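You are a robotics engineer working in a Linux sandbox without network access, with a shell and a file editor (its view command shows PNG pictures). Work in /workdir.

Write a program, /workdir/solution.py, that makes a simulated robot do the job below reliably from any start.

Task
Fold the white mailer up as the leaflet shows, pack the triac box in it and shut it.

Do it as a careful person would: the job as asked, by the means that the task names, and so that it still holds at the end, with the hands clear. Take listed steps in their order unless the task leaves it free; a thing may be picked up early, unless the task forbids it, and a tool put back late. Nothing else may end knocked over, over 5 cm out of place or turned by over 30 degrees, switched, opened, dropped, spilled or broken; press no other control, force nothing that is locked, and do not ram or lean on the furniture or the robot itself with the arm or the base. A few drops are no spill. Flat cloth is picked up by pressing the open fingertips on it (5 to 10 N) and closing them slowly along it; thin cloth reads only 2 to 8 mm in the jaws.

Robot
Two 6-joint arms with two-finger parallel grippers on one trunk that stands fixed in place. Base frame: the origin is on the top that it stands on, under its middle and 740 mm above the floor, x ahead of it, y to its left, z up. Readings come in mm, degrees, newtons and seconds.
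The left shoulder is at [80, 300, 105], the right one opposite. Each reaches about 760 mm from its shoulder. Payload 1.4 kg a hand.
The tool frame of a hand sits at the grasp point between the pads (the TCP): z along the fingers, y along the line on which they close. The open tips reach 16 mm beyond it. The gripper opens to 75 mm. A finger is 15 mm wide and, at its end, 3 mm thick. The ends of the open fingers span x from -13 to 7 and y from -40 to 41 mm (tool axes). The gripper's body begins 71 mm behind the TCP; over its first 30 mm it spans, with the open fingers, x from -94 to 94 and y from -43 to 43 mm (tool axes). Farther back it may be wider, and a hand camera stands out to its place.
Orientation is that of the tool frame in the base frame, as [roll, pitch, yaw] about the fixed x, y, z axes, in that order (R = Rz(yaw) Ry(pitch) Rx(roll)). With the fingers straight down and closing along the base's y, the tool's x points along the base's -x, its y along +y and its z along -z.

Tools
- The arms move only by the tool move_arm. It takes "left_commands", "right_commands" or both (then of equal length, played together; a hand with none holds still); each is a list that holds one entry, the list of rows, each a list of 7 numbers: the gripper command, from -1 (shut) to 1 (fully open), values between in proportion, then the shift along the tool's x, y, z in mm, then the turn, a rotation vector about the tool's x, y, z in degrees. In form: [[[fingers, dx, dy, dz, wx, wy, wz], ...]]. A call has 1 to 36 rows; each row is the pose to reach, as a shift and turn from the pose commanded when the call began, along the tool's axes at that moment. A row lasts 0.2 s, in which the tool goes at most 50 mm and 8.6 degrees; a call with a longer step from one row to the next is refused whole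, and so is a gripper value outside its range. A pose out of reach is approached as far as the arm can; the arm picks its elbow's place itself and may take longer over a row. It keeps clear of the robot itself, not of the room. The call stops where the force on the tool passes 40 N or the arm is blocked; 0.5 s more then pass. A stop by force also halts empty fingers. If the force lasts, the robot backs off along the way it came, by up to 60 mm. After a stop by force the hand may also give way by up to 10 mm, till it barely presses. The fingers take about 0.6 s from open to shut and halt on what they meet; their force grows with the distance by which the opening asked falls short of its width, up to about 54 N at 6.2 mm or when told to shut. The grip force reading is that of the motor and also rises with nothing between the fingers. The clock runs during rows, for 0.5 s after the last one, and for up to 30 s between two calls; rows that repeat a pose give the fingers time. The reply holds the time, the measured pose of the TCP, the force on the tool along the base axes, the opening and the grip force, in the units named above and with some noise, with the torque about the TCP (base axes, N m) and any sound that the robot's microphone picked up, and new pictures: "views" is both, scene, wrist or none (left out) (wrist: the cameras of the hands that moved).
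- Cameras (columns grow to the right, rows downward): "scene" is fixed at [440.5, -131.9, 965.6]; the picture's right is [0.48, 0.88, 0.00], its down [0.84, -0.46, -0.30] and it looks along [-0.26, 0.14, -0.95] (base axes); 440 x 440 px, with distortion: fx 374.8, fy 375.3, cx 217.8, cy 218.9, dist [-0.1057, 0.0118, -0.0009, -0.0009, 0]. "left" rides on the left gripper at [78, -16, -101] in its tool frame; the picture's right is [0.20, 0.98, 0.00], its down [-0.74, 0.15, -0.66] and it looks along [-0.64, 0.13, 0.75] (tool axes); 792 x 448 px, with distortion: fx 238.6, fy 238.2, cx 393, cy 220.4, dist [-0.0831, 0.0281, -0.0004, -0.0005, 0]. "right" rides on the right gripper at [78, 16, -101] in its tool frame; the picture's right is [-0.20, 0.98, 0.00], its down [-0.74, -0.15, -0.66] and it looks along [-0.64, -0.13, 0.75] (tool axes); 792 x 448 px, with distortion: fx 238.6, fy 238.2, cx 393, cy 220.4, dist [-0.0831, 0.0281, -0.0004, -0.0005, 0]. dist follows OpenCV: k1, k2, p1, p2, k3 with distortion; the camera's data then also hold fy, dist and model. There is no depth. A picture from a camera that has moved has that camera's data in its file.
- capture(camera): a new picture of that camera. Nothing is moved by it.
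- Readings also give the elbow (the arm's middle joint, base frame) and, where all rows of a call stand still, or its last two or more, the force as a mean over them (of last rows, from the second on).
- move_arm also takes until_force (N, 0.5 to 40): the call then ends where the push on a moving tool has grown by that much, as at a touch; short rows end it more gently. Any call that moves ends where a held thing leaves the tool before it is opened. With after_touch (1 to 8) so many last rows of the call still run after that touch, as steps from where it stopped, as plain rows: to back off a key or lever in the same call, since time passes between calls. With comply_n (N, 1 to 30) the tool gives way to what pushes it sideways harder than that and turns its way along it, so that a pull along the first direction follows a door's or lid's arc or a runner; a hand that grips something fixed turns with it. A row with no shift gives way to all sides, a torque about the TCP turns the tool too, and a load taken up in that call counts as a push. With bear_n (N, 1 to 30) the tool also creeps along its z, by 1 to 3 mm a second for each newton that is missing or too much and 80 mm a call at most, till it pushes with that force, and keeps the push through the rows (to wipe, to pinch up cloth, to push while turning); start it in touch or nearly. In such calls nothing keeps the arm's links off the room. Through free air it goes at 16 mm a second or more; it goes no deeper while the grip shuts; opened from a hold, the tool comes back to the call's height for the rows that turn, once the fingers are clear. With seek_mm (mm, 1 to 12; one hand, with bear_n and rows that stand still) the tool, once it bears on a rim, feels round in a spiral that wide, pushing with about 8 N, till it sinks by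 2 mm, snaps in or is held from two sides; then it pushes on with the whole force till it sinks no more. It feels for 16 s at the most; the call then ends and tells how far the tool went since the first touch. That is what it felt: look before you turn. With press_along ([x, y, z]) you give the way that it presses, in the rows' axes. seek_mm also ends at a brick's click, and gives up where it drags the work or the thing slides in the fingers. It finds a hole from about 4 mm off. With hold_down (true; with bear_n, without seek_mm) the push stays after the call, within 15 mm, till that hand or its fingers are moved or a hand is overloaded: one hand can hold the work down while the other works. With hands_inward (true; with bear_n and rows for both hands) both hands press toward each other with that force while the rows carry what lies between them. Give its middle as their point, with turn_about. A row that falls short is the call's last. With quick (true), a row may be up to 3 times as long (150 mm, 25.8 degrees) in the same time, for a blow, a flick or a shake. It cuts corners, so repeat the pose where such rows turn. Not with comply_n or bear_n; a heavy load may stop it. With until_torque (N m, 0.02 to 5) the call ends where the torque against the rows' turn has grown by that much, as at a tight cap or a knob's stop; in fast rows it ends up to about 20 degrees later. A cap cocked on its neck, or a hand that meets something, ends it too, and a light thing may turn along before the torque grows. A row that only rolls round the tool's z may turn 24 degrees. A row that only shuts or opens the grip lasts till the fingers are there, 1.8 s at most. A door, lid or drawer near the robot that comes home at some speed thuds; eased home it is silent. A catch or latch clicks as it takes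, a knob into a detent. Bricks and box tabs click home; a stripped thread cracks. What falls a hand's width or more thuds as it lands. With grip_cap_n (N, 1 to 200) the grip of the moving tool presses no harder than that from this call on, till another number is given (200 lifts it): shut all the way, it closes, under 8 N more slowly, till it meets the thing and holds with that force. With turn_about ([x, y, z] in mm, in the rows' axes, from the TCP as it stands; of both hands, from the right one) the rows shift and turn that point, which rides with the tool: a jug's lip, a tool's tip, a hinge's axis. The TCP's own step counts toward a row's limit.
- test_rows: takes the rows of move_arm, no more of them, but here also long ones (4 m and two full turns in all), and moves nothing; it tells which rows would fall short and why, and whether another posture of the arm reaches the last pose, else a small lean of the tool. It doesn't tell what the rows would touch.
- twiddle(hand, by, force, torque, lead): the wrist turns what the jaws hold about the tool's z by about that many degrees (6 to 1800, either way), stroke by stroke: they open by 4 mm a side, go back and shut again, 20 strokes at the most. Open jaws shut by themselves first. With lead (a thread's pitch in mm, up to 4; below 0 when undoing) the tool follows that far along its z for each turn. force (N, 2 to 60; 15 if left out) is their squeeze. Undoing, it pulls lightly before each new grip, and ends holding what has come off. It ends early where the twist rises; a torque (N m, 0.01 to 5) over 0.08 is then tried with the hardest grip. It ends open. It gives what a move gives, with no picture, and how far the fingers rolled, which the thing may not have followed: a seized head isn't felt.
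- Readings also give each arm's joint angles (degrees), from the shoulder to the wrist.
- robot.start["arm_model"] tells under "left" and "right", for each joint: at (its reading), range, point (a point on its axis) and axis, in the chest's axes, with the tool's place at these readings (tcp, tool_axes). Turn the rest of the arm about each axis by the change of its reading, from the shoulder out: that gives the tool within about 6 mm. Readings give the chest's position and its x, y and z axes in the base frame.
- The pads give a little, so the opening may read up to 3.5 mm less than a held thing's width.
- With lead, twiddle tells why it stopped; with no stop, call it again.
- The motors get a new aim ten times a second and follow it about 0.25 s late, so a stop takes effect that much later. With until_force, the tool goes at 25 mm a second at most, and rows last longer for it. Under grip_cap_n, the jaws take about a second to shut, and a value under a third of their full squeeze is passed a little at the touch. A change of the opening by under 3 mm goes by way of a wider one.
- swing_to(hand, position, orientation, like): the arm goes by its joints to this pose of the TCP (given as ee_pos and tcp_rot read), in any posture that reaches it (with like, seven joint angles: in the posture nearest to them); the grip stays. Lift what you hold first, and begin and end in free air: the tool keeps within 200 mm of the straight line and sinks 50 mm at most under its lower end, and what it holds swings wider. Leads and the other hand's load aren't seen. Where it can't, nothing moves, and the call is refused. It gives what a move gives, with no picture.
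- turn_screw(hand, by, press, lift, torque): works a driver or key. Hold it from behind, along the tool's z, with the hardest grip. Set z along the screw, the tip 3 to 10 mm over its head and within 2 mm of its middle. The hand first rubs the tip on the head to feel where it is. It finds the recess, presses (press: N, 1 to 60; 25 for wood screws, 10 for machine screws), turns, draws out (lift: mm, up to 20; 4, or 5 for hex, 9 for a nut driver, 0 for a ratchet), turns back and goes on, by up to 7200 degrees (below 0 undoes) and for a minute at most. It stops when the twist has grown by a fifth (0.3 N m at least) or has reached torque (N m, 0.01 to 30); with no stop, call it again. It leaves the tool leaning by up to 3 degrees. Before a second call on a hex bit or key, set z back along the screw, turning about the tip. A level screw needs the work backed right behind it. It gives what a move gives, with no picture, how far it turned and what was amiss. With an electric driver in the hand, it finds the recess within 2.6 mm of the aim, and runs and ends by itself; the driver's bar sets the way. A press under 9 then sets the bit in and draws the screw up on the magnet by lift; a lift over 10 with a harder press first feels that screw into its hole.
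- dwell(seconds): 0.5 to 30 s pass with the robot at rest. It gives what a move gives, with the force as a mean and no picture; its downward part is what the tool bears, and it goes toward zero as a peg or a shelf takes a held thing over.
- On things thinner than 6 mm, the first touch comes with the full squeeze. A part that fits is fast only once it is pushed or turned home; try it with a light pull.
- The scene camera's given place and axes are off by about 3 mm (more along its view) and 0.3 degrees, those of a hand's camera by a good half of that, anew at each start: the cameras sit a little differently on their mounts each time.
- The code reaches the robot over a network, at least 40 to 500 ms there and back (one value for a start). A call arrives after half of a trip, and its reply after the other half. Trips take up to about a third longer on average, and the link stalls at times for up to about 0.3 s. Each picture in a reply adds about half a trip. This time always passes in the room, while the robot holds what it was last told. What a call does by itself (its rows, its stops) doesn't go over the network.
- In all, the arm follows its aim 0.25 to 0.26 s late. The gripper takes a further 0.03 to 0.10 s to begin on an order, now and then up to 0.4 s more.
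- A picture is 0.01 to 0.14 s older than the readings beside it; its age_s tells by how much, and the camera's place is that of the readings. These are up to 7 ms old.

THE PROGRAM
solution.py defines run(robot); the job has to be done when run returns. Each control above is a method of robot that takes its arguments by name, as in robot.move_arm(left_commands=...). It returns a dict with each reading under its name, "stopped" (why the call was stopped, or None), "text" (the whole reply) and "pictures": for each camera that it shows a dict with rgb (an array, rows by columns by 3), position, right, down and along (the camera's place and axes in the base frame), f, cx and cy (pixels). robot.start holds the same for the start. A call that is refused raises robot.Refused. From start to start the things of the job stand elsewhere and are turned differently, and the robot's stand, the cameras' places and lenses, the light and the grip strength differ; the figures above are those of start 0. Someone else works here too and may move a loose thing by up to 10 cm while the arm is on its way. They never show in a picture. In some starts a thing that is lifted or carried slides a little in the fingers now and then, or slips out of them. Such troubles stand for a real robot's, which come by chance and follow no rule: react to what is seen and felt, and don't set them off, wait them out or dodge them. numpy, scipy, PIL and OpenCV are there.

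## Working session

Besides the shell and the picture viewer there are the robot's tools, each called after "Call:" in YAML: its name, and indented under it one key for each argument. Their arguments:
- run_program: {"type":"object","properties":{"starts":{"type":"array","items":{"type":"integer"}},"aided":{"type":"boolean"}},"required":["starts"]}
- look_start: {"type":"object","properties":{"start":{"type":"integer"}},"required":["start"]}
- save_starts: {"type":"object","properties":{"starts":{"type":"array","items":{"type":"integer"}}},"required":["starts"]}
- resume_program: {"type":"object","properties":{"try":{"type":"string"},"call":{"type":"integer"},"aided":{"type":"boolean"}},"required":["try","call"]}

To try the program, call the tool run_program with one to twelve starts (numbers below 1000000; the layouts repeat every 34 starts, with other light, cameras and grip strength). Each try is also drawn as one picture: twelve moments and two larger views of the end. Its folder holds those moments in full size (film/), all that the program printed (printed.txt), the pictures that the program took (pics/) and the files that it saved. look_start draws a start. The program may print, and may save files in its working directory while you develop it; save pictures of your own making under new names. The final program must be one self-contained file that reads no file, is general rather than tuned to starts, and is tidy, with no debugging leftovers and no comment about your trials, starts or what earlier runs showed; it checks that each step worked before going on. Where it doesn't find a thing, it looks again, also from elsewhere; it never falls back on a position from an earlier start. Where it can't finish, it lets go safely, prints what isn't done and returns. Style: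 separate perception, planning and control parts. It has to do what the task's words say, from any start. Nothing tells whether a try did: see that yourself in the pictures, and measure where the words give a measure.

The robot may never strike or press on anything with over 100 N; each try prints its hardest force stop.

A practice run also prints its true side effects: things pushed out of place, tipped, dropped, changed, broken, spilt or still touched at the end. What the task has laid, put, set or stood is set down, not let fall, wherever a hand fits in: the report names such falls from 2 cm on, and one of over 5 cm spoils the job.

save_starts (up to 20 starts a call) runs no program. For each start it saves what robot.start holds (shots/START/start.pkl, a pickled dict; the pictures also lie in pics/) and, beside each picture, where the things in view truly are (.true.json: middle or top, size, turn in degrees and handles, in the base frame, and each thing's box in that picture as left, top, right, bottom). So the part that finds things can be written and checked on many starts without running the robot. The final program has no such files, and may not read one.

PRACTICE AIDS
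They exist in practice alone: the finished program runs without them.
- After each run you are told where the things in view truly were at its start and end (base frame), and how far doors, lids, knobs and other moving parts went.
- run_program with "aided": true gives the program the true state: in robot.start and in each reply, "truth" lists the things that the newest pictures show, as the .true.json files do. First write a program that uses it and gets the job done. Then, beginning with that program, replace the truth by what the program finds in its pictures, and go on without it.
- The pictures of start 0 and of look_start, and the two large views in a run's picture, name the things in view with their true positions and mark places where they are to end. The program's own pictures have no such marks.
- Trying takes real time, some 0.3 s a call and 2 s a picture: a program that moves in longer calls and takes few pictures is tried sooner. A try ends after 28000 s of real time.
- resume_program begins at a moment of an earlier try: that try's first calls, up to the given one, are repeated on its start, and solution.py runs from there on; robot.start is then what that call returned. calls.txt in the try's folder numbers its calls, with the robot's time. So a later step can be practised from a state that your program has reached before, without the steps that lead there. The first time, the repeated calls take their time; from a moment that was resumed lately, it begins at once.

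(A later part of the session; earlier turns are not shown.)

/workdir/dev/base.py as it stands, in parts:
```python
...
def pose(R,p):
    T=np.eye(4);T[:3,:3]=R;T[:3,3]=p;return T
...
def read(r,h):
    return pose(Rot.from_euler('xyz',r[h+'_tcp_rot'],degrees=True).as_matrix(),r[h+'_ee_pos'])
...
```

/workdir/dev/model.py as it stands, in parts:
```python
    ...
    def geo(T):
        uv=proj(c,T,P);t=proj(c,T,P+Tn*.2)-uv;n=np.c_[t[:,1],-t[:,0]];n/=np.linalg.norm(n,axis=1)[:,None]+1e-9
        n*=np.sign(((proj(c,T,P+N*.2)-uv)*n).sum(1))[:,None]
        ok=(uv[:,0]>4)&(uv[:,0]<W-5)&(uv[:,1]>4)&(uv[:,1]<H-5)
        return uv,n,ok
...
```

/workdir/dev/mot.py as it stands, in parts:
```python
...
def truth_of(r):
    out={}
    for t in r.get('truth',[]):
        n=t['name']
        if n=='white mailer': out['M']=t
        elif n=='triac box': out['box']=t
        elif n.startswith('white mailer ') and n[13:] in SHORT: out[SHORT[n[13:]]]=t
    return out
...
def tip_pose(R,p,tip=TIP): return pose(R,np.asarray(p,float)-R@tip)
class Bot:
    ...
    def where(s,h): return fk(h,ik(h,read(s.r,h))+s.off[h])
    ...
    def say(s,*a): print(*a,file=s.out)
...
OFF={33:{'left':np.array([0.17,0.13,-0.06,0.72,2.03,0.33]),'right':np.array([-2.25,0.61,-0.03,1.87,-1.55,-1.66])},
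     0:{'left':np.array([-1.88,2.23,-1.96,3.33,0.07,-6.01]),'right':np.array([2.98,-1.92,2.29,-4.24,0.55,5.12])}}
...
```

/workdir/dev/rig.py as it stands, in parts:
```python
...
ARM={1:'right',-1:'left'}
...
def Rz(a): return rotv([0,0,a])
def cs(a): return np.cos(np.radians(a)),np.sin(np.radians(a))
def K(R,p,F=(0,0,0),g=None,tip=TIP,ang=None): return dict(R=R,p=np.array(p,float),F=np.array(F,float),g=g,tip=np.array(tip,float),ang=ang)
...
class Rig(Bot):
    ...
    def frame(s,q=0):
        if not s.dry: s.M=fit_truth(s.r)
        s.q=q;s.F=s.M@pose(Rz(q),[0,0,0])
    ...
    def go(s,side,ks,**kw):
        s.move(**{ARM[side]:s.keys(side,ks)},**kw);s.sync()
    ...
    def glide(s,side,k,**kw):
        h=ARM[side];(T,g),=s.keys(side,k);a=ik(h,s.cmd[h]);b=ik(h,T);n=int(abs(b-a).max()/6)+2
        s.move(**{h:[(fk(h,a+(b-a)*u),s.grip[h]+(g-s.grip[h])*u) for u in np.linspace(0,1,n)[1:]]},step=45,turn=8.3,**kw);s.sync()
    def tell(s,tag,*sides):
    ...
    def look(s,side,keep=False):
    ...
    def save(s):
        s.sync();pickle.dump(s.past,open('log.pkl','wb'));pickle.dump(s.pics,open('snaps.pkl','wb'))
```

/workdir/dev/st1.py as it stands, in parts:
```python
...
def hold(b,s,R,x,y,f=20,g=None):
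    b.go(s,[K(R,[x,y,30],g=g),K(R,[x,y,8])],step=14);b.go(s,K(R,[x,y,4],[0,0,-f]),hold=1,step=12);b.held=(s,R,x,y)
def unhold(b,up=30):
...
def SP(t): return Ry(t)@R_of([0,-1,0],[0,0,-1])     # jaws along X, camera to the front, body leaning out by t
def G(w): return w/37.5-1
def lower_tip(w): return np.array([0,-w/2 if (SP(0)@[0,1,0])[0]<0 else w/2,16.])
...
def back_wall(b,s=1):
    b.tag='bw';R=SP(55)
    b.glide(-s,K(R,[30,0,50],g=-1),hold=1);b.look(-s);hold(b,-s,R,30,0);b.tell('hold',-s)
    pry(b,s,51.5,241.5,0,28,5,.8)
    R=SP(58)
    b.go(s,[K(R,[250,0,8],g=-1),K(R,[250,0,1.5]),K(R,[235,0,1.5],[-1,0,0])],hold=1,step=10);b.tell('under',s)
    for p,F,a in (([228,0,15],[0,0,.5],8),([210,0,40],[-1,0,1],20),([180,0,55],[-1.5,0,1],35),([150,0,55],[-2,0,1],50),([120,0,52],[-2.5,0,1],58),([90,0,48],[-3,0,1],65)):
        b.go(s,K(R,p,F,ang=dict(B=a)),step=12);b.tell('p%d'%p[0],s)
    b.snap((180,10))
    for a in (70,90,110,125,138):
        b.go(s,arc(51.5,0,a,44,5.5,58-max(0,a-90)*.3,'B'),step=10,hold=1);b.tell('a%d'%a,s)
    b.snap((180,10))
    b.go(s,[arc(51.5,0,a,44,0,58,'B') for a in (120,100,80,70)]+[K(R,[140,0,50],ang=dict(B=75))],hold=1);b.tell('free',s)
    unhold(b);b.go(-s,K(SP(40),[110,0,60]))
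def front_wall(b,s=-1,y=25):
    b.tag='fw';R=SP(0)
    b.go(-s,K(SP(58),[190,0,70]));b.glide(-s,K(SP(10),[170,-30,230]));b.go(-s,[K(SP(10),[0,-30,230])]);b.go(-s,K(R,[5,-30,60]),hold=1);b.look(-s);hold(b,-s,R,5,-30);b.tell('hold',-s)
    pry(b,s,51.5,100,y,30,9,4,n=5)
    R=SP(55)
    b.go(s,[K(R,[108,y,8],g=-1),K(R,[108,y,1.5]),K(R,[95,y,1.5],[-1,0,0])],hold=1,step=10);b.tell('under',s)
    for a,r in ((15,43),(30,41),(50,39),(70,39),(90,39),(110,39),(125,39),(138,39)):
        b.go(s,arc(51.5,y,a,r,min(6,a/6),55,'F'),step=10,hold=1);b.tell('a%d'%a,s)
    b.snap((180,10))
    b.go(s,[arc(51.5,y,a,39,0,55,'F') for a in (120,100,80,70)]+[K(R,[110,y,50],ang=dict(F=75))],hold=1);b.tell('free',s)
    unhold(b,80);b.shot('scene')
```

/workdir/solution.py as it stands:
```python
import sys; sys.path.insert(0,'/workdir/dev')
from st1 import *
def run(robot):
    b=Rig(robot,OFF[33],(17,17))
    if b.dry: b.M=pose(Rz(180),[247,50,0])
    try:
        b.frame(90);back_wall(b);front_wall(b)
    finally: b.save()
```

```bash
cd /workdir/dev; cat track.py dry.py snaps.py show.py calib2.py lay.py; ls ../shots/33 ../shots/33/pics ../pics ../v
```

```text
from base import *
from model import PANELS,NAMES,panel_poses,inside,RIM,proj,sample,nudge,campose
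import geo
from geo import tf
POLY={n:np.array(PANELS[n][3],float) for n in NAMES}
IDX=RIM[:,0].astype(int);CUT=RIM[:,7]<2
def subtree(n): return [n]+[k for c in NAMES if PANELS[c][0]==n for k in subtree(c)]
def hull_mask(c,Tc,parts,grow):
    m=np.zeros(c['rgb'].shape[:2],np.uint8)
    for P in parts:
        z=(P-Tc[:3,3])@Tc[:3,2]
        if z.max()<20: continue
        i,j=np.triu_indices(len(P),1);u=np.linspace(0,1,5)[:,None,None];Q=(P[i]*u+P[j]*(1-u)).reshape(-1,3);Q=Q[(Q-Tc[:3,3])@Tc[:3,2]>15]
        cv2.fillConvexPoly(m,cv2.convexHull(proj(c,Tc,Q).astype(np.int32)),1)
    return cv2.dilate(m,np.ones((2*grow+1,)*2,np.uint8))
def robot_mask(c,Tc,Ts,ws,own):
    parts=list(geo.POST)
    for h,T in Ts.items():
        parts+=[tf(T,P) for n,P in geo.hand_parts(h,round(ws[h]))[0] if not (h==own and n=='cam')]
        parts+=[P for n,P in geo.arm_parts(h,T)]
    return hull_mask(c,Tc,parts,3)
def first_hit(PP,eye,P,skip=None):
    """fraction of the way from the eye to P at which the card is first met"""
    best=np.full(len(P),np.inf)
    for k,n in enumerate(NAMES):
        I=inv(PP[n]);e=tf(I,eye);d=tf(I,P)-e;face=3. if e[2]>1.5 else 0.
        with np.errstate(all='ignore'): t=(face-e[2])/d[:,2]
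        q=e[:2]+t[:,None]*d[:,:2];lo,hi=POLY[n].min(0),POLY[n].max(0)
        m=(t>0)&(t<best)&(q>lo).all(1)&(q<hi).all(1)
        if skip is not None: m&=skip!=k
        m[m]=inside(POLY[n],q[m]);best[m]=t[m]
    return best
class View:
    def __init__(s,c,Tc,mask):
        s.c=c;s.Tc=Tc;s.mask=mask;s.lg=np.log(c['rgb'][...,0].astype(np.float32)+25);s.G={}
    def grad(s,sig):
        if sig not in s.G:
            g=cv2.GaussianBlur(s.lg,(0,0),sig);s.G[sig]=np.dstack([cv2.Sobel(g,cv2.CV_32F,1,0),cv2.Sobel(g,cv2.CV_32F,0,1)])*np.hypot(sig,1)/8
        return s.G[sig]
    def edges(s,T,ang,panels=None):
        """T: camera in the mailer frame -> visible outline samples (panel index, local point), pixels, outward normals"""
        PP=panel_poses(ang);A=np.array([PP[n] for n in NAMES]);sel=np.ones(len(RIM),bool) if panels is None else np.isin(IDX,[NAMES.index(n) for n in panels])
        S=RIM[sel];k=IDX[sel];R=A[k,:3,:3];eye=T[:3,3];z0=np.zeros(len(S))
        e=np.einsum('nji,nj->ni',R,eye-A[k,:3,3]);up=e[:,2]>1.5
        L=np.c_[S[:,1:3],3.*up];P=np.einsum('nij,nj->ni',R,L)+A[k,:3,3]
        N=np.einsum('nij,nj->ni',R,np.c_[S[:,5:7],z0]);Tn=np.einsum('nij,nj->ni',R,np.c_[S[:,3:5],z0])
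        uv=proj(s.c,T,P);t=proj(s.c,T,P+.2*Tn)-uv;ln=np.linalg.norm(t,axis=1)+1e-9;n=np.c_[t[:,1],-t[:,0]]/ln[:,None]
        out=((proj(s.c,T,P+N)-uv)*n).sum(1);n*=np.sign(out)[:,None]
        rim=((proj(s.c,T,P+R[:,:,2]*np.where(up,-3,3)[:,None])-uv)*n).sum(1)
        H,W=s.mask.shape;ok=(uv>4).all(1)&(uv<[W-5,H-5]).all(1)&((P-eye)@T[:3,2]>25)&(abs(out)>.12*ln/.2)
        ok[ok]=s.mask[uv[ok,1].astype(int),uv[ok,0].astype(int)]==0
        i=np.where(ok)[0];dist=np.linalg.norm(P[i]-eye,axis=1)
        seen=first_hit(PP,eye,P[i]-1.5*N[i],k[i])>1-1/dist
        side=np.cross(Tn[i],P[i]-eye);side*=(np.sign((side*N[i]).sum(1))/np.linalg.norm(side,axis=1))[:,None]
        free=np.isinf(first_hit(PP,eye,P[i]+side*(2+dist*.01)[:,None]))
        i=i[seen&(free|(CUT[sel][i]&(rim[i]>.8)))]
        return k[i],L[i],uv[i],n[i],np.minimum(ln[i]/.2*4/3,1)
    def score(s,T,ang,sig=1.5,panels=None):
        k,L,uv,n,w=s.edges(T,ang,panels)
        return float((w*(np.clip(-(sample(s.grad(sig),uv)*n).sum(1),-.02,.12)-.025)).sum()) if len(k) else 0.
def points(k,L,ang):
    PP=panel_poses(ang);A=np.array([PP[n] for n in NAMES]);return np.einsum('nij,nj->ni',A[k,:3,:3],L)+A[k,:3,3]
def planar(x): return pose(rotv([0,0,x[2]]),[x[0],x[1],0])
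def slide(v,M,ang,reach,swing,sig,step):
    T=inv(M)@v.Tc;k,L,uv,n,w=v.edges(T,ang);P=points(k,L,ang);G=v.grad(sig);best=(-1e9,M)
    if len(P)<10: return M
    g=np.arange(-reach,reach+.01,step);D=np.array([[a,b,0] for a in g for b in g])
    for a in np.arange(-swing,swing+.01,step/2):
        uv=proj(v.c,T,P@rotv([0,0,a]).T+D[:,None]);sc=(w*np.clip(-(sample(G,uv)*n).sum(2),-.02,.12)).sum(1)
        if sc.max()>best[0]: best=(sc.max(),M@planar([*D[sc.argmax(),:2],a]))
    return best[1]
def refine(v,M,ang,free=(),cam_sd=(1.5,.4),move_sd=(10,5),rads=(6,4,3,2,2),ang_sd=6):
    free=list(free);x=np.zeros(9+len(free));sd=np.r_[move_sd[0],move_sd[0],move_sd[1],[cam_sd[0]]*3,[cam_sd[1]]*3,[ang_sd]*len(free)]
    def state(x): return inv(M@planar(x))@nudge(v.Tc,x[3:9]),{**ang,**{n:ang.get(n,0)+d for n,d in zip(free,x[9:])}}
    for rad in rads:
        k,L,uv,n,w0=v.edges(*state(x))
        if len(k)<10: return dict(M=M,T=inv(M)@v.Tc,ang=ang,good=0,n=len(k),sd={},k=k,uv=uv,ok=np.zeros(len(k),bool),cov=np.diag(sd**2))
        off=np.arange(-rad-1.5,rad+1.51,.5);pr=sample(v.lg,uv[:,None]+off[:,None]*n[:,None]);pr=np.exp(pr);g=(pr[:,:-4]-pr[:,4:])/pr.max(1,keepdims=True);o=off[2:-2]
        j=np.clip((g*np.exp(-.5*(o/rad/1.2)**2)).argmax(1),1,len(o)-2);i=np.arange(len(j));a,b,d=g[i,j-1],g[i,j],g[i,j+1]
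        e=o[j]+.25*np.clip((a-d)/np.minimum(a-2*b+d,-1e-6),-2,2);ok=(b>.07)&(abs(e)<rad)
        def f(x):
            T,A=state(x);return (proj(v.c,T,points(k,L,A))*n).sum(1)
        tgt=(uv*n).sum(1)+e;f0=f(x);J=np.stack([(f(x+.01*u)-f0)/.01 for u in np.eye(len(x))],1);dx=np.zeros(len(x))
        for it in range(4):
            r=tgt-f0-J@dx;w=ok*w0/(1+(r/(rad*.3))**2)**2*.5
            H=J.T@(J*w[:,None])+np.diag(sd**-2.);dx=np.linalg.solve(H,J.T@(w*(tgt-f0))-x/sd**2)
        x=x+dx
    T,A=state(x);ok&=abs(r)<1.2;C=np.linalg.inv(H)
    return dict(M=M@planar(x),T=T,ang=A,good=int(ok.sum()),n=len(k),sd=dict(zip(free,np.sqrt(np.diag(C))[9:])),k=k,uv=uv,ok=ok,cov=C,cam=x[3:9])
def sweep(v,T,ang,name,lo,hi,st=2,panels=None):
    A=np.arange(lo,hi+.1,st);sc=np.array([v.score(T,{**ang,name:a},1.5,panels or [name]) for a in A]);return A[sc.argmax()],sc.max()
def overlay(v,fit,flip=True):
    im=v.c['rgb'][:,:,::-1].copy();im[v.mask>0]=im[v.mask>0]*.7+[0,0,50]
    for p,o in zip(fit['uv'],fit['ok']): cv2.circle(im,tuple((p*8).astype(int)),6,(0,255,0) if o else (0,0,255),-1,cv2.LINE_AA,3)
    return im[::-1,::-1].copy() if flip else im
import sys,os,runpy,json; sys.path.insert(0,'/workdir/dev')
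from mot import *
class Dry:
    dry=True
    class Refused(Exception): pass
    def __init__(s,n):
        s.start=pickle.load(open(f'/workdir/shots/{n}/start.pkl','rb'));s.start['truth']=json.load(open(f'/workdir/shots/{n}/pics/000_scene.true.json'))['things']
        s.T={h:read(s.start,h) for h in HANDS};s.n=0
    def rep(s):
        r=dict(s.start);s.n+=1
        for h in HANDS: r[h+'_ee_pos']=s.T[h][:3,3];r[h+'_tcp_rot']=Rot.from_matrix(s.T[h][:3,:3]).as_euler('xyz',degrees=True)
        return r
    def move_arm(s,**k):
        for h in HANDS:
            if h+'_commands' in k:
                rows=np.array(k[h+'_commands'][0]);s.T[h]=s.T[h]@pose(rotv(rows[-1,4:]),rows[-1,1:4])
        return s.rep()
    def swing_to(s,hand,position,orientation,like=None):
        s.T[hand]=pose(Rot.from_euler('xyz',orientation,degrees=True).as_matrix(),position);return s.rep()
    def capture(s,camera): return s.rep()
    def dwell(s,seconds): return s.rep()
os.chdir('/tmp');runpy.run_path('/workdir/solution.py')['run'](Dry(int(sys.argv[1])))
import re
last=None
for l in open('/tmp/out.txt'):
    if not re.search('fing|body|cam|HANDS|lim|LIMIT|post',l): continue
    l=re.sub(r' [lr]\.tip\[[^]]*\]','',l.strip());k=re.sub(r'[-+.\d ]','',l.split(']',1)[-1])
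    if k!=last: print(l[:170])
    last=k
import sys,glob,pickle; sys.path.insert(0,'/workdir/dev')
from geo import *
d='/tmp' if sys.argv[1]=='dry' else sorted(glob.glob('/workdir/runs/*'),key=lambda p:int(p.split('/')[-1].split('_')[0]))[-1]
S=pickle.load(open(d+'/snaps.pkl','rb'))
if len(sys.argv)>2: S=eval('S['+sys.argv[2]+']') if ':' in sys.argv[2] else [S[int(i)] for i in sys.argv[2].split(',')]
ims=[]
for tag,Ts,ws,M,ang,views in S:
    for v in views:
        im=draw(Ts,ws,M,ang,*v,size=(440,340),scale=1.05);cv2.putText(im,tag,(5,20),0,0.7,(0,0,0),2);ims.append(im)
n=min(3,len(ims))
while len(ims)%n: ims.append(ims[0]*0)
cv2.imwrite('/workdir/v/a.png',np.vstack([np.hstack(ims[i:i+n]) for i in range(0,len(ims),n)]))
import sys,glob,os,cv2,numpy as np
if os.path.exists('/workdir/v/a.png'): os.remove('/workdir/v/a.png')
d=sorted(glob.glob('/workdir/runs/*'),key=lambda p:int(p.split('/')[-1].split('_')[0]))[-1] if len(sys.argv)<2 or sys.argv[1]=='-' else glob.glob('/workdir/runs/'+sys.argv[1]+'*')[0]
f=[x for x in sorted(glob.glob(d+'/pics/*.png')) if '000_' not in x]
if len(sys.argv)>3: f=sorted(glob.glob(d+'/'+sys.argv[3]+'*.png'))
if len(sys.argv)>2: f=eval('f['+sys.argv[2]+']') if ':' in sys.argv[2] else [f[int(i)] for i in sys.argv[2].split(',')]
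ims=[]
for x in f:
    im=cv2.imread(x)
    if 'scene' in x: im=cv2.copyMakeBorder(im,4,4,176,176,0)
    elif len(sys.argv)<4: im=im[::-1,::-1].copy()
    cv2.putText(im,x.split('/')[-1][:-4],(5,25),0,0.9,(0,0,255),2);ims.append(im)
n=2 if len(ims)<=4 else 3
if n==3: ims=[cv2.resize(i,None,fx=2/3,fy=2/3,interpolation=cv2.INTER_AREA) for i in ims]
while len(ims)%n: ims.append(ims[0]*0)
cv2.imwrite('/workdir/v/a.png',np.vstack([np.hstack(ims[i:i+n]) for i in range(0,len(ims),n)]))
import sys; sys.path.insert(0,'/workdir/dev')
from mot import *
from model import *
from scipy.optimize import least_squares
np.set_printoptions(precision=2)
out=pickle.load(open('/workdir/dev/calib1.pkl','rb'))
MASS=[(1,1.47,[80,0,240]),(2,0.98,[200,0,420]),(3,0.47,[385,0,440]),(4,0.40,[410,0,429]),(5,0.7,[480,0,425])]
def grav(h,q):
    P,A,_=chain(h);T,L=fk(h,q,True);tau=np.zeros(6);s=1 if h=='left' else -1
    for k,m,c in MASS:
        c=L[k][:3,:3]@(np.array(c)+[0,300*s,0])+L[k][:3,3]
        for i in range(k+1):
            a=L[i][:3,:3]@A[i];p=L[i][:3,:3]@P[i]+L[i][:3,3];tau[i]+=a@np.cross(c-p,[0,0,-9.81*m])/1000
    return tau
if __name__=='__main__':
 for d,(M,L) in out.items():
  for hand in HANDS:
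    D=[]
    for h,r,c,T,ok,res in L:
        if h!=hand or ok.sum()<105: continue
        T,ok,res,uv=fit_flat(c,T,False)
        q=ik(h,read(r,h));D.append((q,inv(read(r,h))@campose(c),M@T,grav(h,q)))
    pickle.dump(D,open(f'/workdir/dev/cal_{d}_{hand}.pkl','wb'))
    for mode in ('off','off+sag','off+sag+bl'):
        def f(x):
            R=[]
            for q,C,T,g in D:
                dq=x[:6].copy()
                if 'sag' in mode: dq+=x[12:18]*g
                if 'bl' in mode: dq+=x[18:24]*np.tanh(g/0.05)
                Tp=fk(hand,q+dq)@nudge(C,x[6:12])
                a=Tp@inv(C);b=T@inv(C)
                R.append(np.r_[a[:3,3]-b[:3,3],3*Rot.from_matrix(a[:3,:3]@b[:3,:3].T).as_rotvec(degrees=True)])
            return np.r_[np.ravel(R),x[:6]*.05,x[6:9]*.3,x[9:12]*2,x[12:]*.1]
        s=least_squares(f,np.zeros(24),loss='soft_l1');R=f(s.x)[:len(D)*6].reshape(-1,6)
        print(d,hand,mode,len(D),'rms',np.sqrt((R**2).mean(0))/[1,1,1,3,3,3]);print('    ',s.x[:6],s.x[6:12],s.x[12:18] if 'sag' in mode else '',s.x[18:] if 'bl' in mode else '')
import json,glob
for s in range(34):
    T={}
    for f in glob.glob(f'/workdir/shots/{s}/pics/*.true.json'):
        for t in json.load(open(f))['things']: T[t['name']]=t
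    m=T.get('white mailer');b=T.get('triac box')
    print(s,m and (m['centre'][:2],m['yaw']),b and (b['centre'][:2],b['yaw']),end=' | ' if s%2==0 else '\n')
../pics:

../shots/33:
pics
start.pkl

../shots/33/pics:
000_left.json
000_left.png
000_left.true.json
000_right.json
000_right.png
000_right.true.json
000_scene.json
000_scene.png
000_scene.true.json

../v:
008_start0.png
008_start33.png
a.png
m0.png
m1.png
s0.png
```

View /workdir/start0/pics/000_scene.png

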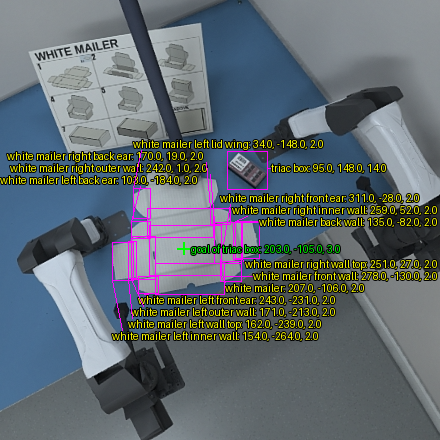

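```bash
cd /workdir/dev; python - <<'E'
from st1 import *
F=pose(Rz(-90),[247,50,0])
for t in (0,15,30,45):
    print(t,[(X,z,int(ik('right',F@tip_pose(SP(t),[X,-30,z]))[3])) for X,z in ((170,200),(90,205),(50,205),(20,160),(10,120),(5,60))])
E
```

```text
0 [(170, 200, 96), (90, 205, 100), (50, 205, 104), (20, 160, 94), (10, 120, 85), (5, 60, 71)]
15 [(170, 200, 86), (90, 205, 85), (50, 205, 85), (20, 160, 74), (10, 120, 65), (5, 60, 52)]
30 [(170, 200, 78), (90, 205, 70), (50, 205, 67), (20, 160, 56), (10, 120, 46), (5, 60, 33)]
45 [(170, 200, 72), (90, 205, 56), (50, 205, 50), (20, 160, 36), (10, 120, 26), (5, 60, 11)]
```

```bash
cd /workdir/dev; python - <<'E'
s=open('st1.py').read()
s=s.replace("b.go(-s,K(SP(58),[190,0,70]));b.glide(-s,K(SP(10),[170,-30,230]));b.go(-s,[K(SP(10),[0,-30,230])]);b.go(-s,K(R,[5,-30,60]),hold=1)",
"b.go(-s,[K(SP(50),[190,0,70]),K(SP(30),[160,-30,215]),K(SP(25),[50,-30,215]),K(SP(8),[10,-30,130])],step=35);b.go(-s,K(R,[5,-30,60]),hold=1)")
s=s.replace("R=SP(58)\n    b.go(s,[K(R,[250,0,8]","R=SP(53)\n    b.go(s,[K(R,[250,0,8]").replace("R=SP(55)\n    b.go(s,[K(R,[108","R=SP(52)\n    b.go(s,[K(R,[108")
open('st1.py','w').write(s)
E
python dry.py 33
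```

```text
bw [30  0  4] l.body-table 7
under [228   0  15] l.body-table 7 r.fing[T+3]
p180 [150   0  55] l.body-table 7
p120 [90  0 48] l.body-table 7 r.body[L+7 lw+7]
p90 [70  0 42] l.body-table 7
fw [160 -30 215] r.lim[ 26. -12.  97.  81.  63.  30.]
a90 [41 25 39] HANDS 22
```

Call:
resume_program:
  try: "017_start33"
  call: 17
  aided: true

```text
start 33: the program ran to its end; ended at 129 s after 46 calls; force stops 1, the hardest at 40 N; side effects: none; picture: runs/019_start33/film.png
truly, at the start (base frame, mm): white mailer middle [252.0, -7.0, 2.0], turned 89.0 degrees; triac box middle [228.0, 252.0, 14.0], turned -118.0 degrees; white mailer inside top [248.0, -7.0, 3.0], turned 89.0 degrees; white mailer right inner wall middle [256.0, 159.0, 2.0], turned to 0.0 degrees (shut 90.0, open 0.0); white mailer left inner wall middle [248.0, -174.0, 2.0], turned to 0.0 degrees (shut 90.0, open 0.0); white mailer left front ear middle [324.0, -116.0, 2.0], turned to -0.0 degrees (shut 90.0, open 0.0); white mailer right front ear middle [329.0, 98.0, 2.0], turned to -0.0 degrees (shut 90.0, open 0.0); white mailer left wall top middle [249.0, -147.0, 2.0], turned to -0.0 degrees (shut 90.0, open 0.0); white mailer right wall top middle [256.0, 132.0, 2.0], turned to 0.0 degrees (shut 90.0, open 0.0); white mailer left outer wall middle [249.0, -120.0, 2.0], turned to -0.0 degrees (shut 90.0, open 0.0); white mailer right outer wall middle [255.0, 105.0, 2.0], turned to -0.0 degrees (shut 90.0, open 0.0); white mailer left back ear middle [175.0, -112.0, 2.0], turned to 0.0 degrees (shut 90.0, open 0.0); white mailer right back ear middle [181.0, 102.0, 2.0], turned to 0.0 degrees (shut 90.0, open 0.0); white mailer front wall middle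 [327.0, -9.0, 2.0], turned to 0.0 degrees (shut 90.0, open 0.0); white mailer right lid wing middle [104.0, 91.0, 2.0], turned to 0.0 degrees (shut 90.0, open 0.0); white mailer left lid wing middle [99.0, -98.0, 2.0], turned to 0.0 degrees (shut 90.0, open 0.0)
truly, at the end (base frame, mm): white mailer middle [249.0, 49.0, 2.0], turned -179.0 degrees; triac box middle [231.0, 360.0, 14.0], turned -180.0 degrees; white mailer inside top [249.0, 45.0, 3.0], turned -179.0 degrees; white mailer front wall middle [247.0, 124.0, 2.0], turned to 0.6 degrees (shut 90.0, open 0.0); white mailer left front ear middle [354.0, 125.0, 2.0], turned to 0.9 degrees (shut 90.0, open 0.0); white mailer right front ear middle [140.0, 120.0, 2.0], turned to 0.6 degrees (shut 90.0, open 0.0); white mailer right outer wall middle [137.0, 46.0, 2.0], turned to 0.5 degrees (shut 90.0, open 0.0); white mailer back wall middle [251.0, -27.0, 2.0], turned to 0.0 degrees (shut 90.0, open 0.0); white mailer left outer wall middle [362.0, 52.0, 2.0], turned to 0.5 degrees (shut 90.0, open 0.0); white mailer right wall top middle [109.0, 45.0, 2.0], turned to 0.0 degrees (shut 90.0, open 0.0); white mailer right back ear middle [144.0, -28.0, 2.0], turned to 0.1 degrees (shut 90.0, open 0.0); white mailer left wall top middle [389.0, 52.0, 2.0], turned to -0.1 degrees (shut 90.0, open 0.0); white mailer right inner wall middle [83.0, 44.0, 2.0], turned to -0.0 degrees (shut 90.0, open 0.0); white mailer left inner wall middle [415.0, 53.0, 2.0], turned to -0.1 degrees (shut 90.0, open 0.0); white mailer lid middle [253.0, -101.0, 2.0], turned to 0.1 degrees (shut 90.0, open 0.0); white mailer left back ear middle [358.0, -23.0, 2.0], turned to 0.3 degrees (shut 90.0, open 0.0)
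truly, parts that move: white mailer right inner wall turns from 90 (shut) to 0 (open) degrees: 0 at the start, 0 to 0 on the way, -0 at the end; white mailer left inner wall turns from 90 (shut) to 0 (open) degrees: 0 at the start, -0.1 to 0 on the way, -0.1 at the end; white mailer left front ear turns from 90 (shut) to 0 (open) degrees: -0 at the start, -0 to 0.9 on the way, 0.9 at the end; white mailer right front ear turns from 90 (shut) to 0 (open) degrees: -0 at the start, -0 to 0.6 on the way, 0.6 at the end; white mailer left wall top turns from 90 (shut) to 0 (open) degrees: -0 at the start, -0.1 to -0 on the way, -0.1 at the end; white mailer right wall top turns from 90 (shut) to 0 (open) degrees: 0 at the start, 0 to 0 on the way, 0 at the end; white mailer left outer wall turns from 90 (shut) to 0 (open) degrees: -0 at the start, -0.1 to 0.9 on the way, 0.5 at the end; white mailer right outer wall turns from 90 (shut) to 0 (open) degrees: -0 at the start, -0 to 0.6 on the way, 0.5 at the end
```

```bash
cd /workdir; ./o
```

```text
00:43:31
look left 157 173 [-0.9 -1.3 -0.7]
hold #21 l[35 0 0] e[5 0 -4] F[3 -1 21] w0 M0,0,0°t0|  
look right 170 208 [-4.  -3.7 -1.9]
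in #24 r[239 1 3] e[-3 1 2] F[7 1 2] w20 M0,0,0°t0|  
lift #25 r[212 -1 91] e[-7 -1 1] F[0 0 0] w20 M0,0,0°t0|  
off #26 r[250 -1 38] e[-2 -1 1] F[1 1 0] w20 M0,0,0°t0|  
under #27 r[240 1 2] e[5 1 0] F[10 0 5] w0 M0,0,0°t0|  
p228 #28 r[240 1 6] e[12 1 -9] F[8 0 -1] w0 M0,0,0°t0|  
p210 #29 r[238 3 17] e[28 3 -23] F[17 0 0] w0 M0,0,0°t0| L3 T6  
p180 #30 r[241 4 15] e[61 4 -40] F[0 1 -1] w0 M-1,-4,1°t0| L0 T0 stopped in row 3 (left hand): the force on the tool passed its limit a 
p150 #31 r[144 1 69] e[-6 1 14] F[0 1 0] w0 M-1,-4,1°t0|  
p120 #32 r[111 2 71] e[-9 2 19] F[1 1 1] w0 M-1,-4,1°t0|  
p90 #33 r[81 3 70] e[-9 3 22] F[0 2 0] w0 M-1,-4,1°t0|  
a70 #34 r[55 5 72] e[-15 5 30] F[1 -2 0] w0 M-1,-4,1°t0|  
a90 #35 r[43 3 68] e[-12 3 23] F[1 -1 0] w0 M-1,-4,1°t0|  
a110 #36 r[28 3 62] e[-12 3 18] F[0 0 0] w0 M-1,-4,1°t0|  
a125 #37 r[23 2 50] e[-7 2 11] F[0 0 1] w0 M-1,-4,1°t0|  
a138 #38 r[17 1 38] e[-4 1 5] F[0 0 1] w0 M-1,-4,1°t0|  
free #39 r[136 0 55] e[-4 0 5] F[0 0 -1] w0 M-1,-4,1°t0|  
look right 229 251 [ 1.9 -0.6  0.1]
hold #46 r[ 7 -28 2] e[2 2 -2] F[-1 1 14] w0 M0,0,0°t0|  
look left 80 80 [-0.7  0.1 -1.3]
in #49 l[67 26 18] e[-33 1 17] F[0 0 1] w20 M0,10,-1°t0|  
lift #50 l[78 22 42] e[-15 -3 17] F[-1 0 1] w20 M0,10,-1°t0|  
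off #51 l[108 25 12] e[-2 0 1] F[0 0 0] w20 M0,10,-1°t0|  
under #52 l[93 24 3] e[-2 -1 2] F[1 0 0] w0 M0,10,-1°t0|  
a15 #53 l[87 23 17] e[-7 -2 7] F[-1 0 -1] w0 M0,10,-1°t0|  
a30 #54 l[79 24 35] e[-10 -1 16] F[1 0 0] w0 M0,10,-1°t0|  
a50 #55 l[67 22 50] e[-12 -3 21] F[0 0 0] w0 M0,10,-1°t0|  
a70 #56 l[56 22 54] e[-12 -3 17] F[-1 0 0] w0 M0,10,-1°t0|  
a90 #57 l[45 24 52] e[-10 -1 12] F[1 1 -1] w0 M0,10,-1°t0|  
a110 #58 l[36 24 43] e[-6 -1 4] F[1 -2 2] w0 M0,10,-1°t0|  
a125 #59 l[29 24 34] e[-3 -1 -1] F[1 0 1] w0 M0,10,-1°t0|  
a138 #60 l[26 24 24] e[1 -1 -6] F[1 3 0] w0 M0,10,-1°t0|  
free #61 l[109 24 51] e[-1 -1 1] F[-1 0 -1] w0 M0,10,-1°t0|  
```

```bash
cd /workdir; cat > solution.py <<'E'
import sys; sys.path.insert(0,'/workdir/dev')
from st1 import *
def trial(b,s,edge,y,lean,w,down,N,up,lift,names):
    tip=lower_tip(w);R=SP(lean);h=ARM[s]
    def at(): return np.diag([s,1,1.])@geo.tf(inv(b.F)@inv(b.E[h])@b.where(h),b.tip[h])
    b.go(s,[K(R,[edge+8,y,12],g=G(w),tip=tip),K(R,[edge+8,y,5],tip=tip),K(R,[edge+8,y,0],[0,0,-down],tip=tip)],hold=1,step=10);p0=at();z=p0[2]
    b.go(s,[K(R,[edge+8,y,z],[-.9*down,0,-down],tip=tip),K(R,[edge,y,z],[-.9*down,0,-down],tip=tip),K(R,[edge,y,z],[-N-.5*down,0,-down],tip=tip)],hold=1,step=6);p1=at();f1=np.diag([s,1,1.])@b.F[:3,:3].T@b.r[h+'_force']
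    x=p1[0]
    b.go(s,[K(R,[x,y,z],[-N,0,0],tip=tip),K(R,[x-1,y,z+up],[-N,0,lift],tip=tip)],hold=1,step=6);p2=at()
    t=truth_of(b.r)
    b.say('lean%d w%d dn%d N%d'%(lean,w,down,N),p0,p1,f1,p2,' '.join('%s%.1f'%(k,t[k]['now']) for k in names if k in t))
    b.go(s,[K(R,[x,y,z+8],[-N/2,0,0],tip=tip),K(R,[edge+10,y,10],tip=tip)],step=12)
def run(robot):
    b=Rig(robot,OFF[33],(17,17))
    if b.dry: b.M=pose(Rz(180),[247,50,0])
    try:
        b.frame(90);s=1;R=SP(53)
        b.glide(-s,K(R,[30,0,50],g=-1),hold=1);b.look(-s);hold(b,-s,R,30,0,25)
        b.glide(s,K(SP(20),[247,0,25],g=G(40),tip=lower_tip(40)),hold=1);b.look(s)
        for lean,w,down,N in ((15,60,3,3),(15,60,3,6),(15,60,6,3),(15,60,6,6),(25,30,3,3),(25,30,3,6),(25,30,6,3),(25,30,6,6),(40,20,3,3),(40,20,6,6),(12,0,4,4),(20,0,4,4)):
            trial(b,s,241.5,0,lean,w,down,N,20,.3,'BLT')
        b.tell('end',s)
    finally: b.save()
E
python dev/dry.py 33
```

```text
[250   0  -8] r.fing-table 4
```

Call:
resume_program:
  try: "017_start33"
  call: 17
  aided: true

```text
start 33: the program ran to its end; ended at 150 s after 54 calls; force stops 0; side effects: mailer is still touched; picture: runs/020_start33/film.png
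truly, at the start (base frame, mm): white mailer middle [252.0, -7.0, 2.0], turned 89.0 degrees; triac box middle [228.0, 252.0, 14.0], turned -118.0 degrees; white mailer inside top [248.0, -7.0, 3.0], turned 89.0 degrees; white mailer right inner wall middle [256.0, 159.0, 2.0], turned to 0.0 degrees (shut 90.0, open 0.0); white mailer left inner wall middle [248.0, -174.0, 2.0], turned to 0.0 degrees (shut 90.0, open 0.0); white mailer left front ear middle [324.0, -116.0, 2.0], turned to -0.0 degrees (shut 90.0, open 0.0); white mailer right front ear middle [329.0, 98.0, 2.0], turned to -0.0 degrees (shut 90.0, open 0.0); white mailer left wall top middle [249.0, -147.0, 2.0], turned to -0.0 degrees (shut 90.0, open 0.0); white mailer right wall top middle [256.0, 132.0, 2.0], turned to 0.0 degrees (shut 90.0, open 0.0); white mailer left outer wall middle [249.0, -120.0, 2.0], turned to -0.0 degrees (shut 90.0, open 0.0); white mailer right outer wall middle [255.0, 105.0, 2.0], turned to -0.0 degrees (shut 90.0, open 0.0); white mailer left back ear middle [175.0, -112.0, 2.0], turned to 0.0 degrees (shut 90.0, open 0.0); white mailer right back ear middle [181.0, 102.0, 2.0], turned to 0.0 degrees (shut 90.0, open 0.0); white mailer front wall middle [327.0, -9.0, 2.0], turned to 0.0 degrees (shut 90.0, open 0.0); white mailer right lid wing middle [104.0, 91.0, 2.0], turned to 0.0 degrees (shut 90.0, open 0.0); white mailer left lid wing middle [99.0, -98.0, 2.0], turned to 0.0 degrees (shut 90.0, open 0.0)
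truly, at the end (base frame, mm): white mailer middle [248.0, 54.0, 2.0], turned -178.0 degrees; triac box middle [231.0, 360.0, 14.0], turned -180.0 degrees; white mailer inside top [248.0, 50.0, 3.0], turned -178.0 degrees; white mailer front wall middle [245.0, 129.0, 2.0], turned to 0.2 degrees (shut 90.0, open 0.0); white mailer tuck flap middle [255.0, -165.0, 2.0], turned to 0.0 degrees (shut 90.0, open 0.0); white mailer lid middle [253.0, -95.0, 2.0], turned to 0.1 degrees (shut 90.0, open 0.0); white mailer right front ear middle [138.0, 124.0, 2.0], turned to 0.1 degrees (shut 90.0, open 0.0); white mailer left front ear middle [352.0, 132.0, 2.0], turned to 0.1 degrees (shut 90.0, open 0.0); white mailer back wall middle [250.0, -22.0, 2.0], turned to -0.0 degrees (shut 90.0, open 0.0); white mailer right outer wall middle [135.0, 50.0, 2.0], turned to 0.1 degrees (shut 90.0, open 0.0); white mailer left outer wall middle [360.0, 58.0, 2.0], turned to 0.1 degrees (shut 90.0, open 0.0); white mailer left lid wing middle [347.0, -93.0, 2.0], turned to 0.0 degrees (shut 90.0, open 0.0); white mailer right lid wing middle [159.0, -100.0, 2.0], turned to 0.0 degrees (shut 90.0, open 0.0); white mailer right wall top middle [108.0, 49.0, 2.0], turned to -0.0 degrees (shut 90.0, open 0.0); white mailer left wall top middle [387.0, 59.0, 2.0], turned to -0.0 degrees (shut 90.0, open 0.0); white mailer right back ear middle [143.0, -24.0, 2.0], turned to 0.0 degrees (shut 90.0, open 0.0)
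truly, parts that move: white mailer right inner wall turns from 90 (shut) to 0 (open) degrees: 0 at the start, 0 to 0 on the way, -0 at the end; white mailer left inner wall turns from 90 (shut) to 0 (open) degrees: 0 at the start, 0 to 0 on the way, -0 at the end; white mailer left front ear turns from 90 (shut) to 0 (open) degrees: -0 at the start, -0 to 0.1 on the way, 0.1 at the end; white mailer right front ear turns from 90 (shut) to 0 (open) degrees: -0 at the start, -0 to 0.1 on the way, 0.1 at the end; white mailer left wall top turns from 90 (shut) to 0 (open) degrees: -0 at the start, -0 to -0 on the way, -0 at the end; white mailer right wall top turns from 90 (shut) to 0 (open) degrees: 0 at the start, 0 to 0 on the way, -0 at the end; white mailer left outer wall turns from 90 (shut) to 0 (open) degrees: -0 at the start, -0.1 to 0.1 on the way, 0.1 at the end; white mailer right outer wall turns from 90 (shut) to 0 (open) degrees: -0 at the start, -0 to 0.1 on the way, 0.1 at the end
```

```bash
cd /workdir; ./o
```

```text
00:50:13
look left 156 171 [-0.7 -1.2 -0.7]
look right 176 215 [-3.1 -3.7 -2. ]
lean15 w60 dn3 N3 [250.9   0.6   1.7] [238.8   1.3   2. ] [ 3.8 -0.9  1.4] [238.5   1.5  19.3] B3.0 L2.7 T-0.0
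lean15 w60 dn3 N6 [250.1   1.3   1.7] [238.3  -0.1   2.3] [ 6.6 -0.1  3.5] [237.5   0.   20.7] B3.3 L3.3 T-0.0
lean15 w60 dn6 N3 [251.1   0.8   1.7] [238.8   4.3   2. ] [ 5.  -0.9  4. ] [238.1   4.4  18.4] B2.9 L2.7 T-0.0
lean15 w60 dn6 N6 [251.7   1.2   1.5] [237.7   3.1   1.8] [7.6 0.5 3.1] [237.5   3.3  17.9] B2.9 L2.9 T-0.0
lean25 w30 dn3 N3 [251.    0.5   1.7] [239.6   2.9   2. ] [4.8 0.8 1.8] [238.7   3.1  20. ] B3.5 L3.0 T-0.0
lean25 w30 dn3 N6 [251.8   1.2   1.9] [238.7   1.9   2.5] [5.5 0.5 1.2] [237.9   2.5  20. ] B3.0 L3.2 T-0.0
lean25 w30 dn6 N3 [252.7   1.8   1.6] [239.3   3.2   2.2] [6.2 1.7 4.6] [238.8   3.5  19.8] B3.4 L3.0 T-0.0
lean25 w30 dn6 N6 [253.    2.3   1.4] [238.7   4.6   2.4] [8.4 2.1 7.4] [237.6   5.   20. ] B3.2 L3.2 T-0.0
lean40 w20 dn3 N3 [251.7   1.4   1.7] [240.2  -0.3   2.4] [3.7 0.5 3.5] [233.3  -2.7  23.9] B0.3 L0.4 T-0.0
lean40 w20 dn6 N6 [253.9   1.6   1. ] [239.4   2.5   2.4] [7.5 0.3 4.4] [238.4   2.   19.5] B3.0 L3.3 T-0.0
lean12 w0 dn4 N4 [251.6   1.    1.2] [240.9   2.6   1.5] [ 7.2 -0.1  4.5] [240.3   2.7  18.6] B3.2 L3.0 T0.0
lean20 w0 dn4 N4 [251.8   0.5   1.2] [241.4   0.8   1.5] [6.2 0.7 2.7] [232.6   0.4  23. ] B-0.0 L0.1 T0.0
end #71 r[250 2 11] e[-1 2 1] F[-1 2 0] w0 M0,0,0°t0|  
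```

```bash
cd /workdir/dev; python - <<'E'
s=open('st1.py').read()
a=s.index('def pry');e=s.index('def arc')
s=s[:a]+'''def at(b,s):
    h=ARM[s];return np.diag([s,1,1.])@geo.tf(inv(b.F)@inv(b.E[h])@b.where(h),b.tip[h])
def pry(b,s,hinge,edge,y,top,N,lift,down=4,w=40,lean=16,n=6,k=.6):
    tip=lower_tip(w);R=SP(lean)
    b.glide(s,K(R,[edge+8,y,25],g=G(w),tip=tip),hold=1);b.look(s)
    b.go(s,[K(R,[edge+8,y,5],tip=tip),K(R,[edge+8,y,0],[0,0,-down],tip=tip)],hold=1,step=10);z=1 if b.dry else at(b,s)[2]
    b.go(s,[K(R,[edge+8,y,z],[-.9*down,0,-down],tip=tip),K(R,[edge,y,z],[-.9*down,0,-down],tip=tip),K(R,[edge,y,z],[-5-.5*down,0,-down],tip=tip)],hold=1,step=6)
    b.tell('in',s);L=(edge if b.dry else at(b,s)[0])-hinge;ks=[K(R,[hinge+L,y,z],[-5,0,0],tip=tip)]
    for a in np.linspace(0,top,n+1)[1:]:
        c,sn=cs(a);f=lift*min(1,a/25);m=5+(N-5)*min(1,a/15)
        ks.append(K(SP(lean-a*k),[hinge+L*c,y,z+L*sn],[-m*c-f*sn,0,-m*sn+f*c],tip=tip))
    b.go(s,ks,step=8,turn=4,hold=1);b.tell('lift',s)
    c,sn=cs(top*.5)
    b.go(s,[K(SP(lean-top*k/2),[hinge+L*c,y,1+L*sn],[-3*c,0,-3*sn],tip=tip),K(SP(lean),[edge+12,y,5+L*sn],tip=tip)],hold=1);b.tell('off',s)
'''+s[e:]
s=s.replace("b.go(s,K(R,[x,y,4],[0,0,-f]),hold=1,step=12)","b.go(s,K(R,[x,y,1],[0,0,-f]),hold=1,step=12)")
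s=s.replace("pry(b,s,51.5,241.5,0,28,5,.8)","pry(b,s,51.5,241.5,0,30,5,.8,k=.4)").replace("pry(b,s,51.5,100,y,30,9,4,n=5)","pry(b,s,51.5,100,y,42,8,4,n=6)")
open('st1.py','w').write(s)
E
cd ..; cat > solution.py <<'E'
import sys; sys.path.insert(0,'/workdir/dev')
from st1 import *
def run(robot):
    b=Rig(robot,OFF[33],(17,17))
    if b.dry: b.M=pose(Rz(180),[247,50,0])
    try:
        b.frame(90);back_wall(b);front_wall(b)
    finally: b.save()
E
python dev/dry.py 33
```

```text
bw [30  0  1] l.body-table 4 l.fing[base+5 F+5]
under [228   0  15] l.body-table 4 l.fing[base+5 F+5] r.fing[T+3]
p180 [150   0  55] l.body-table 4 l.fing[base+5 F+5]
p120 [90  0 48] l.body-table 4 l.fing[base+5 F+5] r.body[L+7 lw+7]
p90 [70  0 42] l.body-table 4 l.fing[base+5 F+5]
fw [160 -30 215] r.lim[ 26. -12.  97.  81.  63.  30.]
hold [100  25   1] HANDS 18
```

```bash
cd /workdir; sed -i "s/b.tag='bw';R=SP(55)/b.tag='bw';R=SP(49)/; s/K(R,\[5,-30,60\]),hold=1);b.look(-s);hold(b,-s,R,5,-30)/K(R,[12,-30,60]),hold=1);b.look(-s);hold(b,-s,R,12,-30)/" dev/st1.py; python dev/dry.py 33
```

```text
bw [30  0  1] l.fing[base+7 F+7]
under [228   0  15] l.fing[base+7 F+7] r.fing[T+3]
p180 [150   0  55] l.fing[base+7 F+7]
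p120 [90  0 48] l.fing[base+7 F+7] r.body[L+7 lw+7]
p90 [70  0 42] l.fing[base+7 F+7]
fw [160 -30 215] r.lim[ 26. -12.  97.  81.  63.  30.]
in [100  25   7] HANDS 19
```

Call:
resume_program:
  try: "017_start33"
  call: 17
  aided: true

```text
start 33: the program ran to its end; ended at 127 s after 48 calls; force stops 0; side effects: none; picture: runs/021_start33/film.png
truly, at the start (base frame, mm): white mailer middle [252.0, -7.0, 2.0], turned 89.0 degrees; triac box middle [228.0, 252.0, 14.0], turned -118.0 degrees; white mailer inside top [248.0, -7.0, 3.0], turned 89.0 degrees; white mailer right inner wall middle [256.0, 159.0, 2.0], turned to 0.0 degrees (shut 90.0, open 0.0); white mailer left inner wall middle [248.0, -174.0, 2.0], turned to 0.0 degrees (shut 90.0, open 0.0); white mailer left front ear middle [324.0, -116.0, 2.0], turned to -0.0 degrees (shut 90.0, open 0.0); white mailer right front ear middle [329.0, 98.0, 2.0], turned to -0.0 degrees (shut 90.0, open 0.0); white mailer left wall top middle [249.0, -147.0, 2.0], turned to -0.0 degrees (shut 90.0, open 0.0); white mailer right wall top middle [256.0, 132.0, 2.0], turned to 0.0 degrees (shut 90.0, open 0.0); white mailer left outer wall middle [249.0, -120.0, 2.0], turned to -0.0 degrees (shut 90.0, open 0.0); white mailer right outer wall middle [255.0, 105.0, 2.0], turned to -0.0 degrees (shut 90.0, open 0.0); white mailer left back ear middle [175.0, -112.0, 2.0], turned to 0.0 degrees (shut 90.0, open 0.0); white mailer right back ear middle [181.0, 102.0, 2.0], turned to 0.0 degrees (shut 90.0, open 0.0); white mailer front wall middle [327.0, -9.0, 2.0], turned to 0.0 degrees (shut 90.0, open 0.0); white mailer right lid wing middle [104.0, 91.0, 2.0], turned to 0.0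 degrees (shut 90.0, open 0.0); white mailer left lid wing middle [99.0, -98.0, 2.0], turned to 0.0 degrees (shut 90.0, open 0.0)
truly, at the end (base frame, mm): white mailer middle [248.0, 59.0, 2.0], turned -178.0 degrees; triac box middle [231.0, 360.0, 14.0], turned -180.0 degrees; white mailer inside top [248.0, 55.0, 3.0], turned -178.0 degrees; white mailer front wall middle [245.0, 134.0, 2.0], turned to 0.9 degrees (shut 90.0, open 0.0); white mailer left front ear middle [352.0, 138.0, 2.0], turned to 0.3 degrees (shut 90.0, open 0.0); white mailer right front ear middle [138.0, 129.0, 2.0], turned to 0.5 degrees (shut 90.0, open 0.0); white mailer left outer wall middle [360.0, 64.0, 2.0], turned to 0.4 degrees (shut 90.0, open 0.0); white mailer back wall middle [251.0, -16.0, 2.0], turned to 0.8 degrees (shut 90.0, open 0.0); white mailer right outer wall middle [136.0, 54.0, 2.0], turned to 0.8 degrees (shut 90.0, open 0.0); white mailer right back ear middle [144.0, -19.0, 2.0], turned to 0.3 degrees (shut 90.0, open 0.0); white mailer left wall top middle [388.0, 65.0, 2.0], turned to -0.1 degrees (shut 90.0, open 0.0); white mailer right wall top middle [108.0, 53.0, 2.0], turned to 0.0 degrees (shut 90.0, open 0.0); white mailer right inner wall middle [82.0, 52.0, 3.0], turned to -0.0 degrees (shut 90.0, open 0.0); white mailer left inner wall middle [414.0, 66.0, 2.0], turned to -0.0 degrees (shut 90.0, open 0.0); white mailer lid middle [254.0, -90.0, 2.0], turned to -1.1 degrees (shut 90.0, open 0.0); white mailer left back ear middle [358.0, -10.0, 2.0], turned to 1.4 degrees (shut 90.0, open 0.0)
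truly, parts that move: white mailer right inner wall turns from 90 (shut) to 0 (open) degrees: 0 at the start, 0 to 0 on the way, -0 at the end; white mailer left inner wall turns from 90 (shut) to 0 (open) degrees: 0 at the start, 0 to 0 on the way, -0 at the end; white mailer left front ear turns from 90 (shut) to 0 (open) degrees: -0 at the start, -0 to 0.4 on the way, 0.3 at the end; white mailer right front ear turns from 90 (shut) to 0 (open) degrees: -0 at the start, -0 to 0.5 on the way, 0.5 at the end; white mailer left wall top turns from 90 (shut) to 0 (open) degrees: -0 at the start, -0.1 to -0 on the way, -0.1 at the end; white mailer right wall top turns from 90 (shut) to 0 (open) degrees: 0 at the start, 0 to 0 on the way, 0 at the end; white mailer left outer wall turns from 90 (shut) to 0 (open) degrees: -0 at the start, -0.1 to 0.4 on the way, 0.4 at the end; white mailer right outer wall turns from 90 (shut) to 0 (open) degrees: -0 at the start, -0 to 0.8 on the way, 0.8 at the end
```

```bash
cd /workdir; ./o
```

```text
00:55:09
look left 159 168 [-0.8 -1.2 -0.6]
hold #21 l[34 -1 -1] e[4 -1 -2] F[3 1 22] w0 M0,0,0°t0|  
look right 168 212 [-3.  -3.5 -1.8]
in #25 r[239 1 2] e[-3 1 0] F[6 -1 2] w40 M0,0,0°t0|  
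lift #26 r[190 6 94] e[-24 6 -1] F[0 -1 -2] w40 M0,0,0°t0|  
off #27 r[254 2 53] e[0 2 0] F[-1 1 1] w40 M0,0,0°t0|  
under #28 r[241 2 2] e[6 2 0] F[10 0 6] w0 M0,0,0°t0|  
p228 #29 r[240 2 5] e[12 2 -10] F[10 2 -2] w0 M0,0,0°t0|  
p210 #30 r[238 3 21] e[28 3 -19] F[16 -1 0] w0 M0,0,0°t0| L6 T4  
p180 #31 r[235 7 17] e[55 7 -38] F[26 1 2] w0 M0,-1,0°t0| L2 T14  
p150 #32 r[150 3 58] e[0 3 3] F[-1 0 0] w0 M-1,-6,0°t0| L-1 T1  
p120 #33 r[114 0 62] e[-6 0 10] F[1 1 3] w0 M-1,-6,0°t0|  
p90 #34 r[82 2 60] e[-8 2 12] F[-1 1 -1] w0 M-1,-6,0°t0|  
a70 #35 r[59 4 60] e[-11 4 19] F[0 0 1] w0 M-1,-6,0°t0|  
a90 #36 r[49 0 56] e[-6 0 10] F[1 -1 0] w0 M-1,-6,0°t0|  
a110 #37 r[34 1 46] e[-6 1 2] F[1 -1 0] w0 M-1,-6,0°t0|  
a125 #38 r[27 0 37] e[-3 0 -2] F[0 0 -1] w0 M-1,-6,0°t0|  
a138 #39 r[22 0 27] e[1 0 -6] F[1 0 0] w0 M-1,-6,0°t0|  
free #40 r[140 -3 49] e[0 -3 -1] F[1 0 -1] w0 M-1,-5,0°t0|  
look right 210 230 [ 1.5 -0.9  0.2]
hold #47 r[15 -30 1] e[3 0 0] F[0 0 21] w0 M0,0,0°t0|  
look left 79 79 [-1.4  0.4 -1.8]
in #51 l[110 12 3] e[10 -13 0] F[0 -1 0] w40 M0,0,0°t0|  
lift #52 l[118 16 11] e[23 -9 -31] F[0 -2 -1] w40 M0,0,0°t0|  
off #53 l[151 9 2] e[39 -16 -24] F[-5 2 9] w39 M0,0,0°t0|  
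under #54 l[154 15 14] e[59 -10 13] F[0 0 0] w0 M0,0,0°t0| stopped in row 7 (left hand): the arm was blocked (hand on something o 
a15 #55 l[91 21 10] e[-3 -4 0] F[1 0 1] w0 M0,0,0°t0|  
a30 #56 l[81 20 27] e[-8 -5 9] F[1 0 0] w0 M0,0,0°t0|  
a50 #57 l[70 18 39] e[-10 -7 10] F[0 1 0] w0 M0,0,0°t0|  
a70 #58 l[59 18 44] e[-9 -7 7] F[1 2 -1] w0 M0,0,0°t0|  
a90 #59 l[48 20 41] e[-7 -5 1] F[1 1 0] w0 M0,0,0°t0|  
a110 #60 l[39 21 33] e[-3 -4 -6] F[1 0 0] w0 M0,0,0°t0|  
a125 #61 l[33 19 23] e[ 1 -6 -13] F[1 -1 0] w0 M0,0,0°t0|  
a138 #62 l[30 20 9] e[ 5 -5 -21] F[0 -3 0] w0 M0,0,0°t0|  
free #63 l[110 19 40] e[ 0 -6 -10] F[-1 0 0] w0 M0,0,0°t0|  
```

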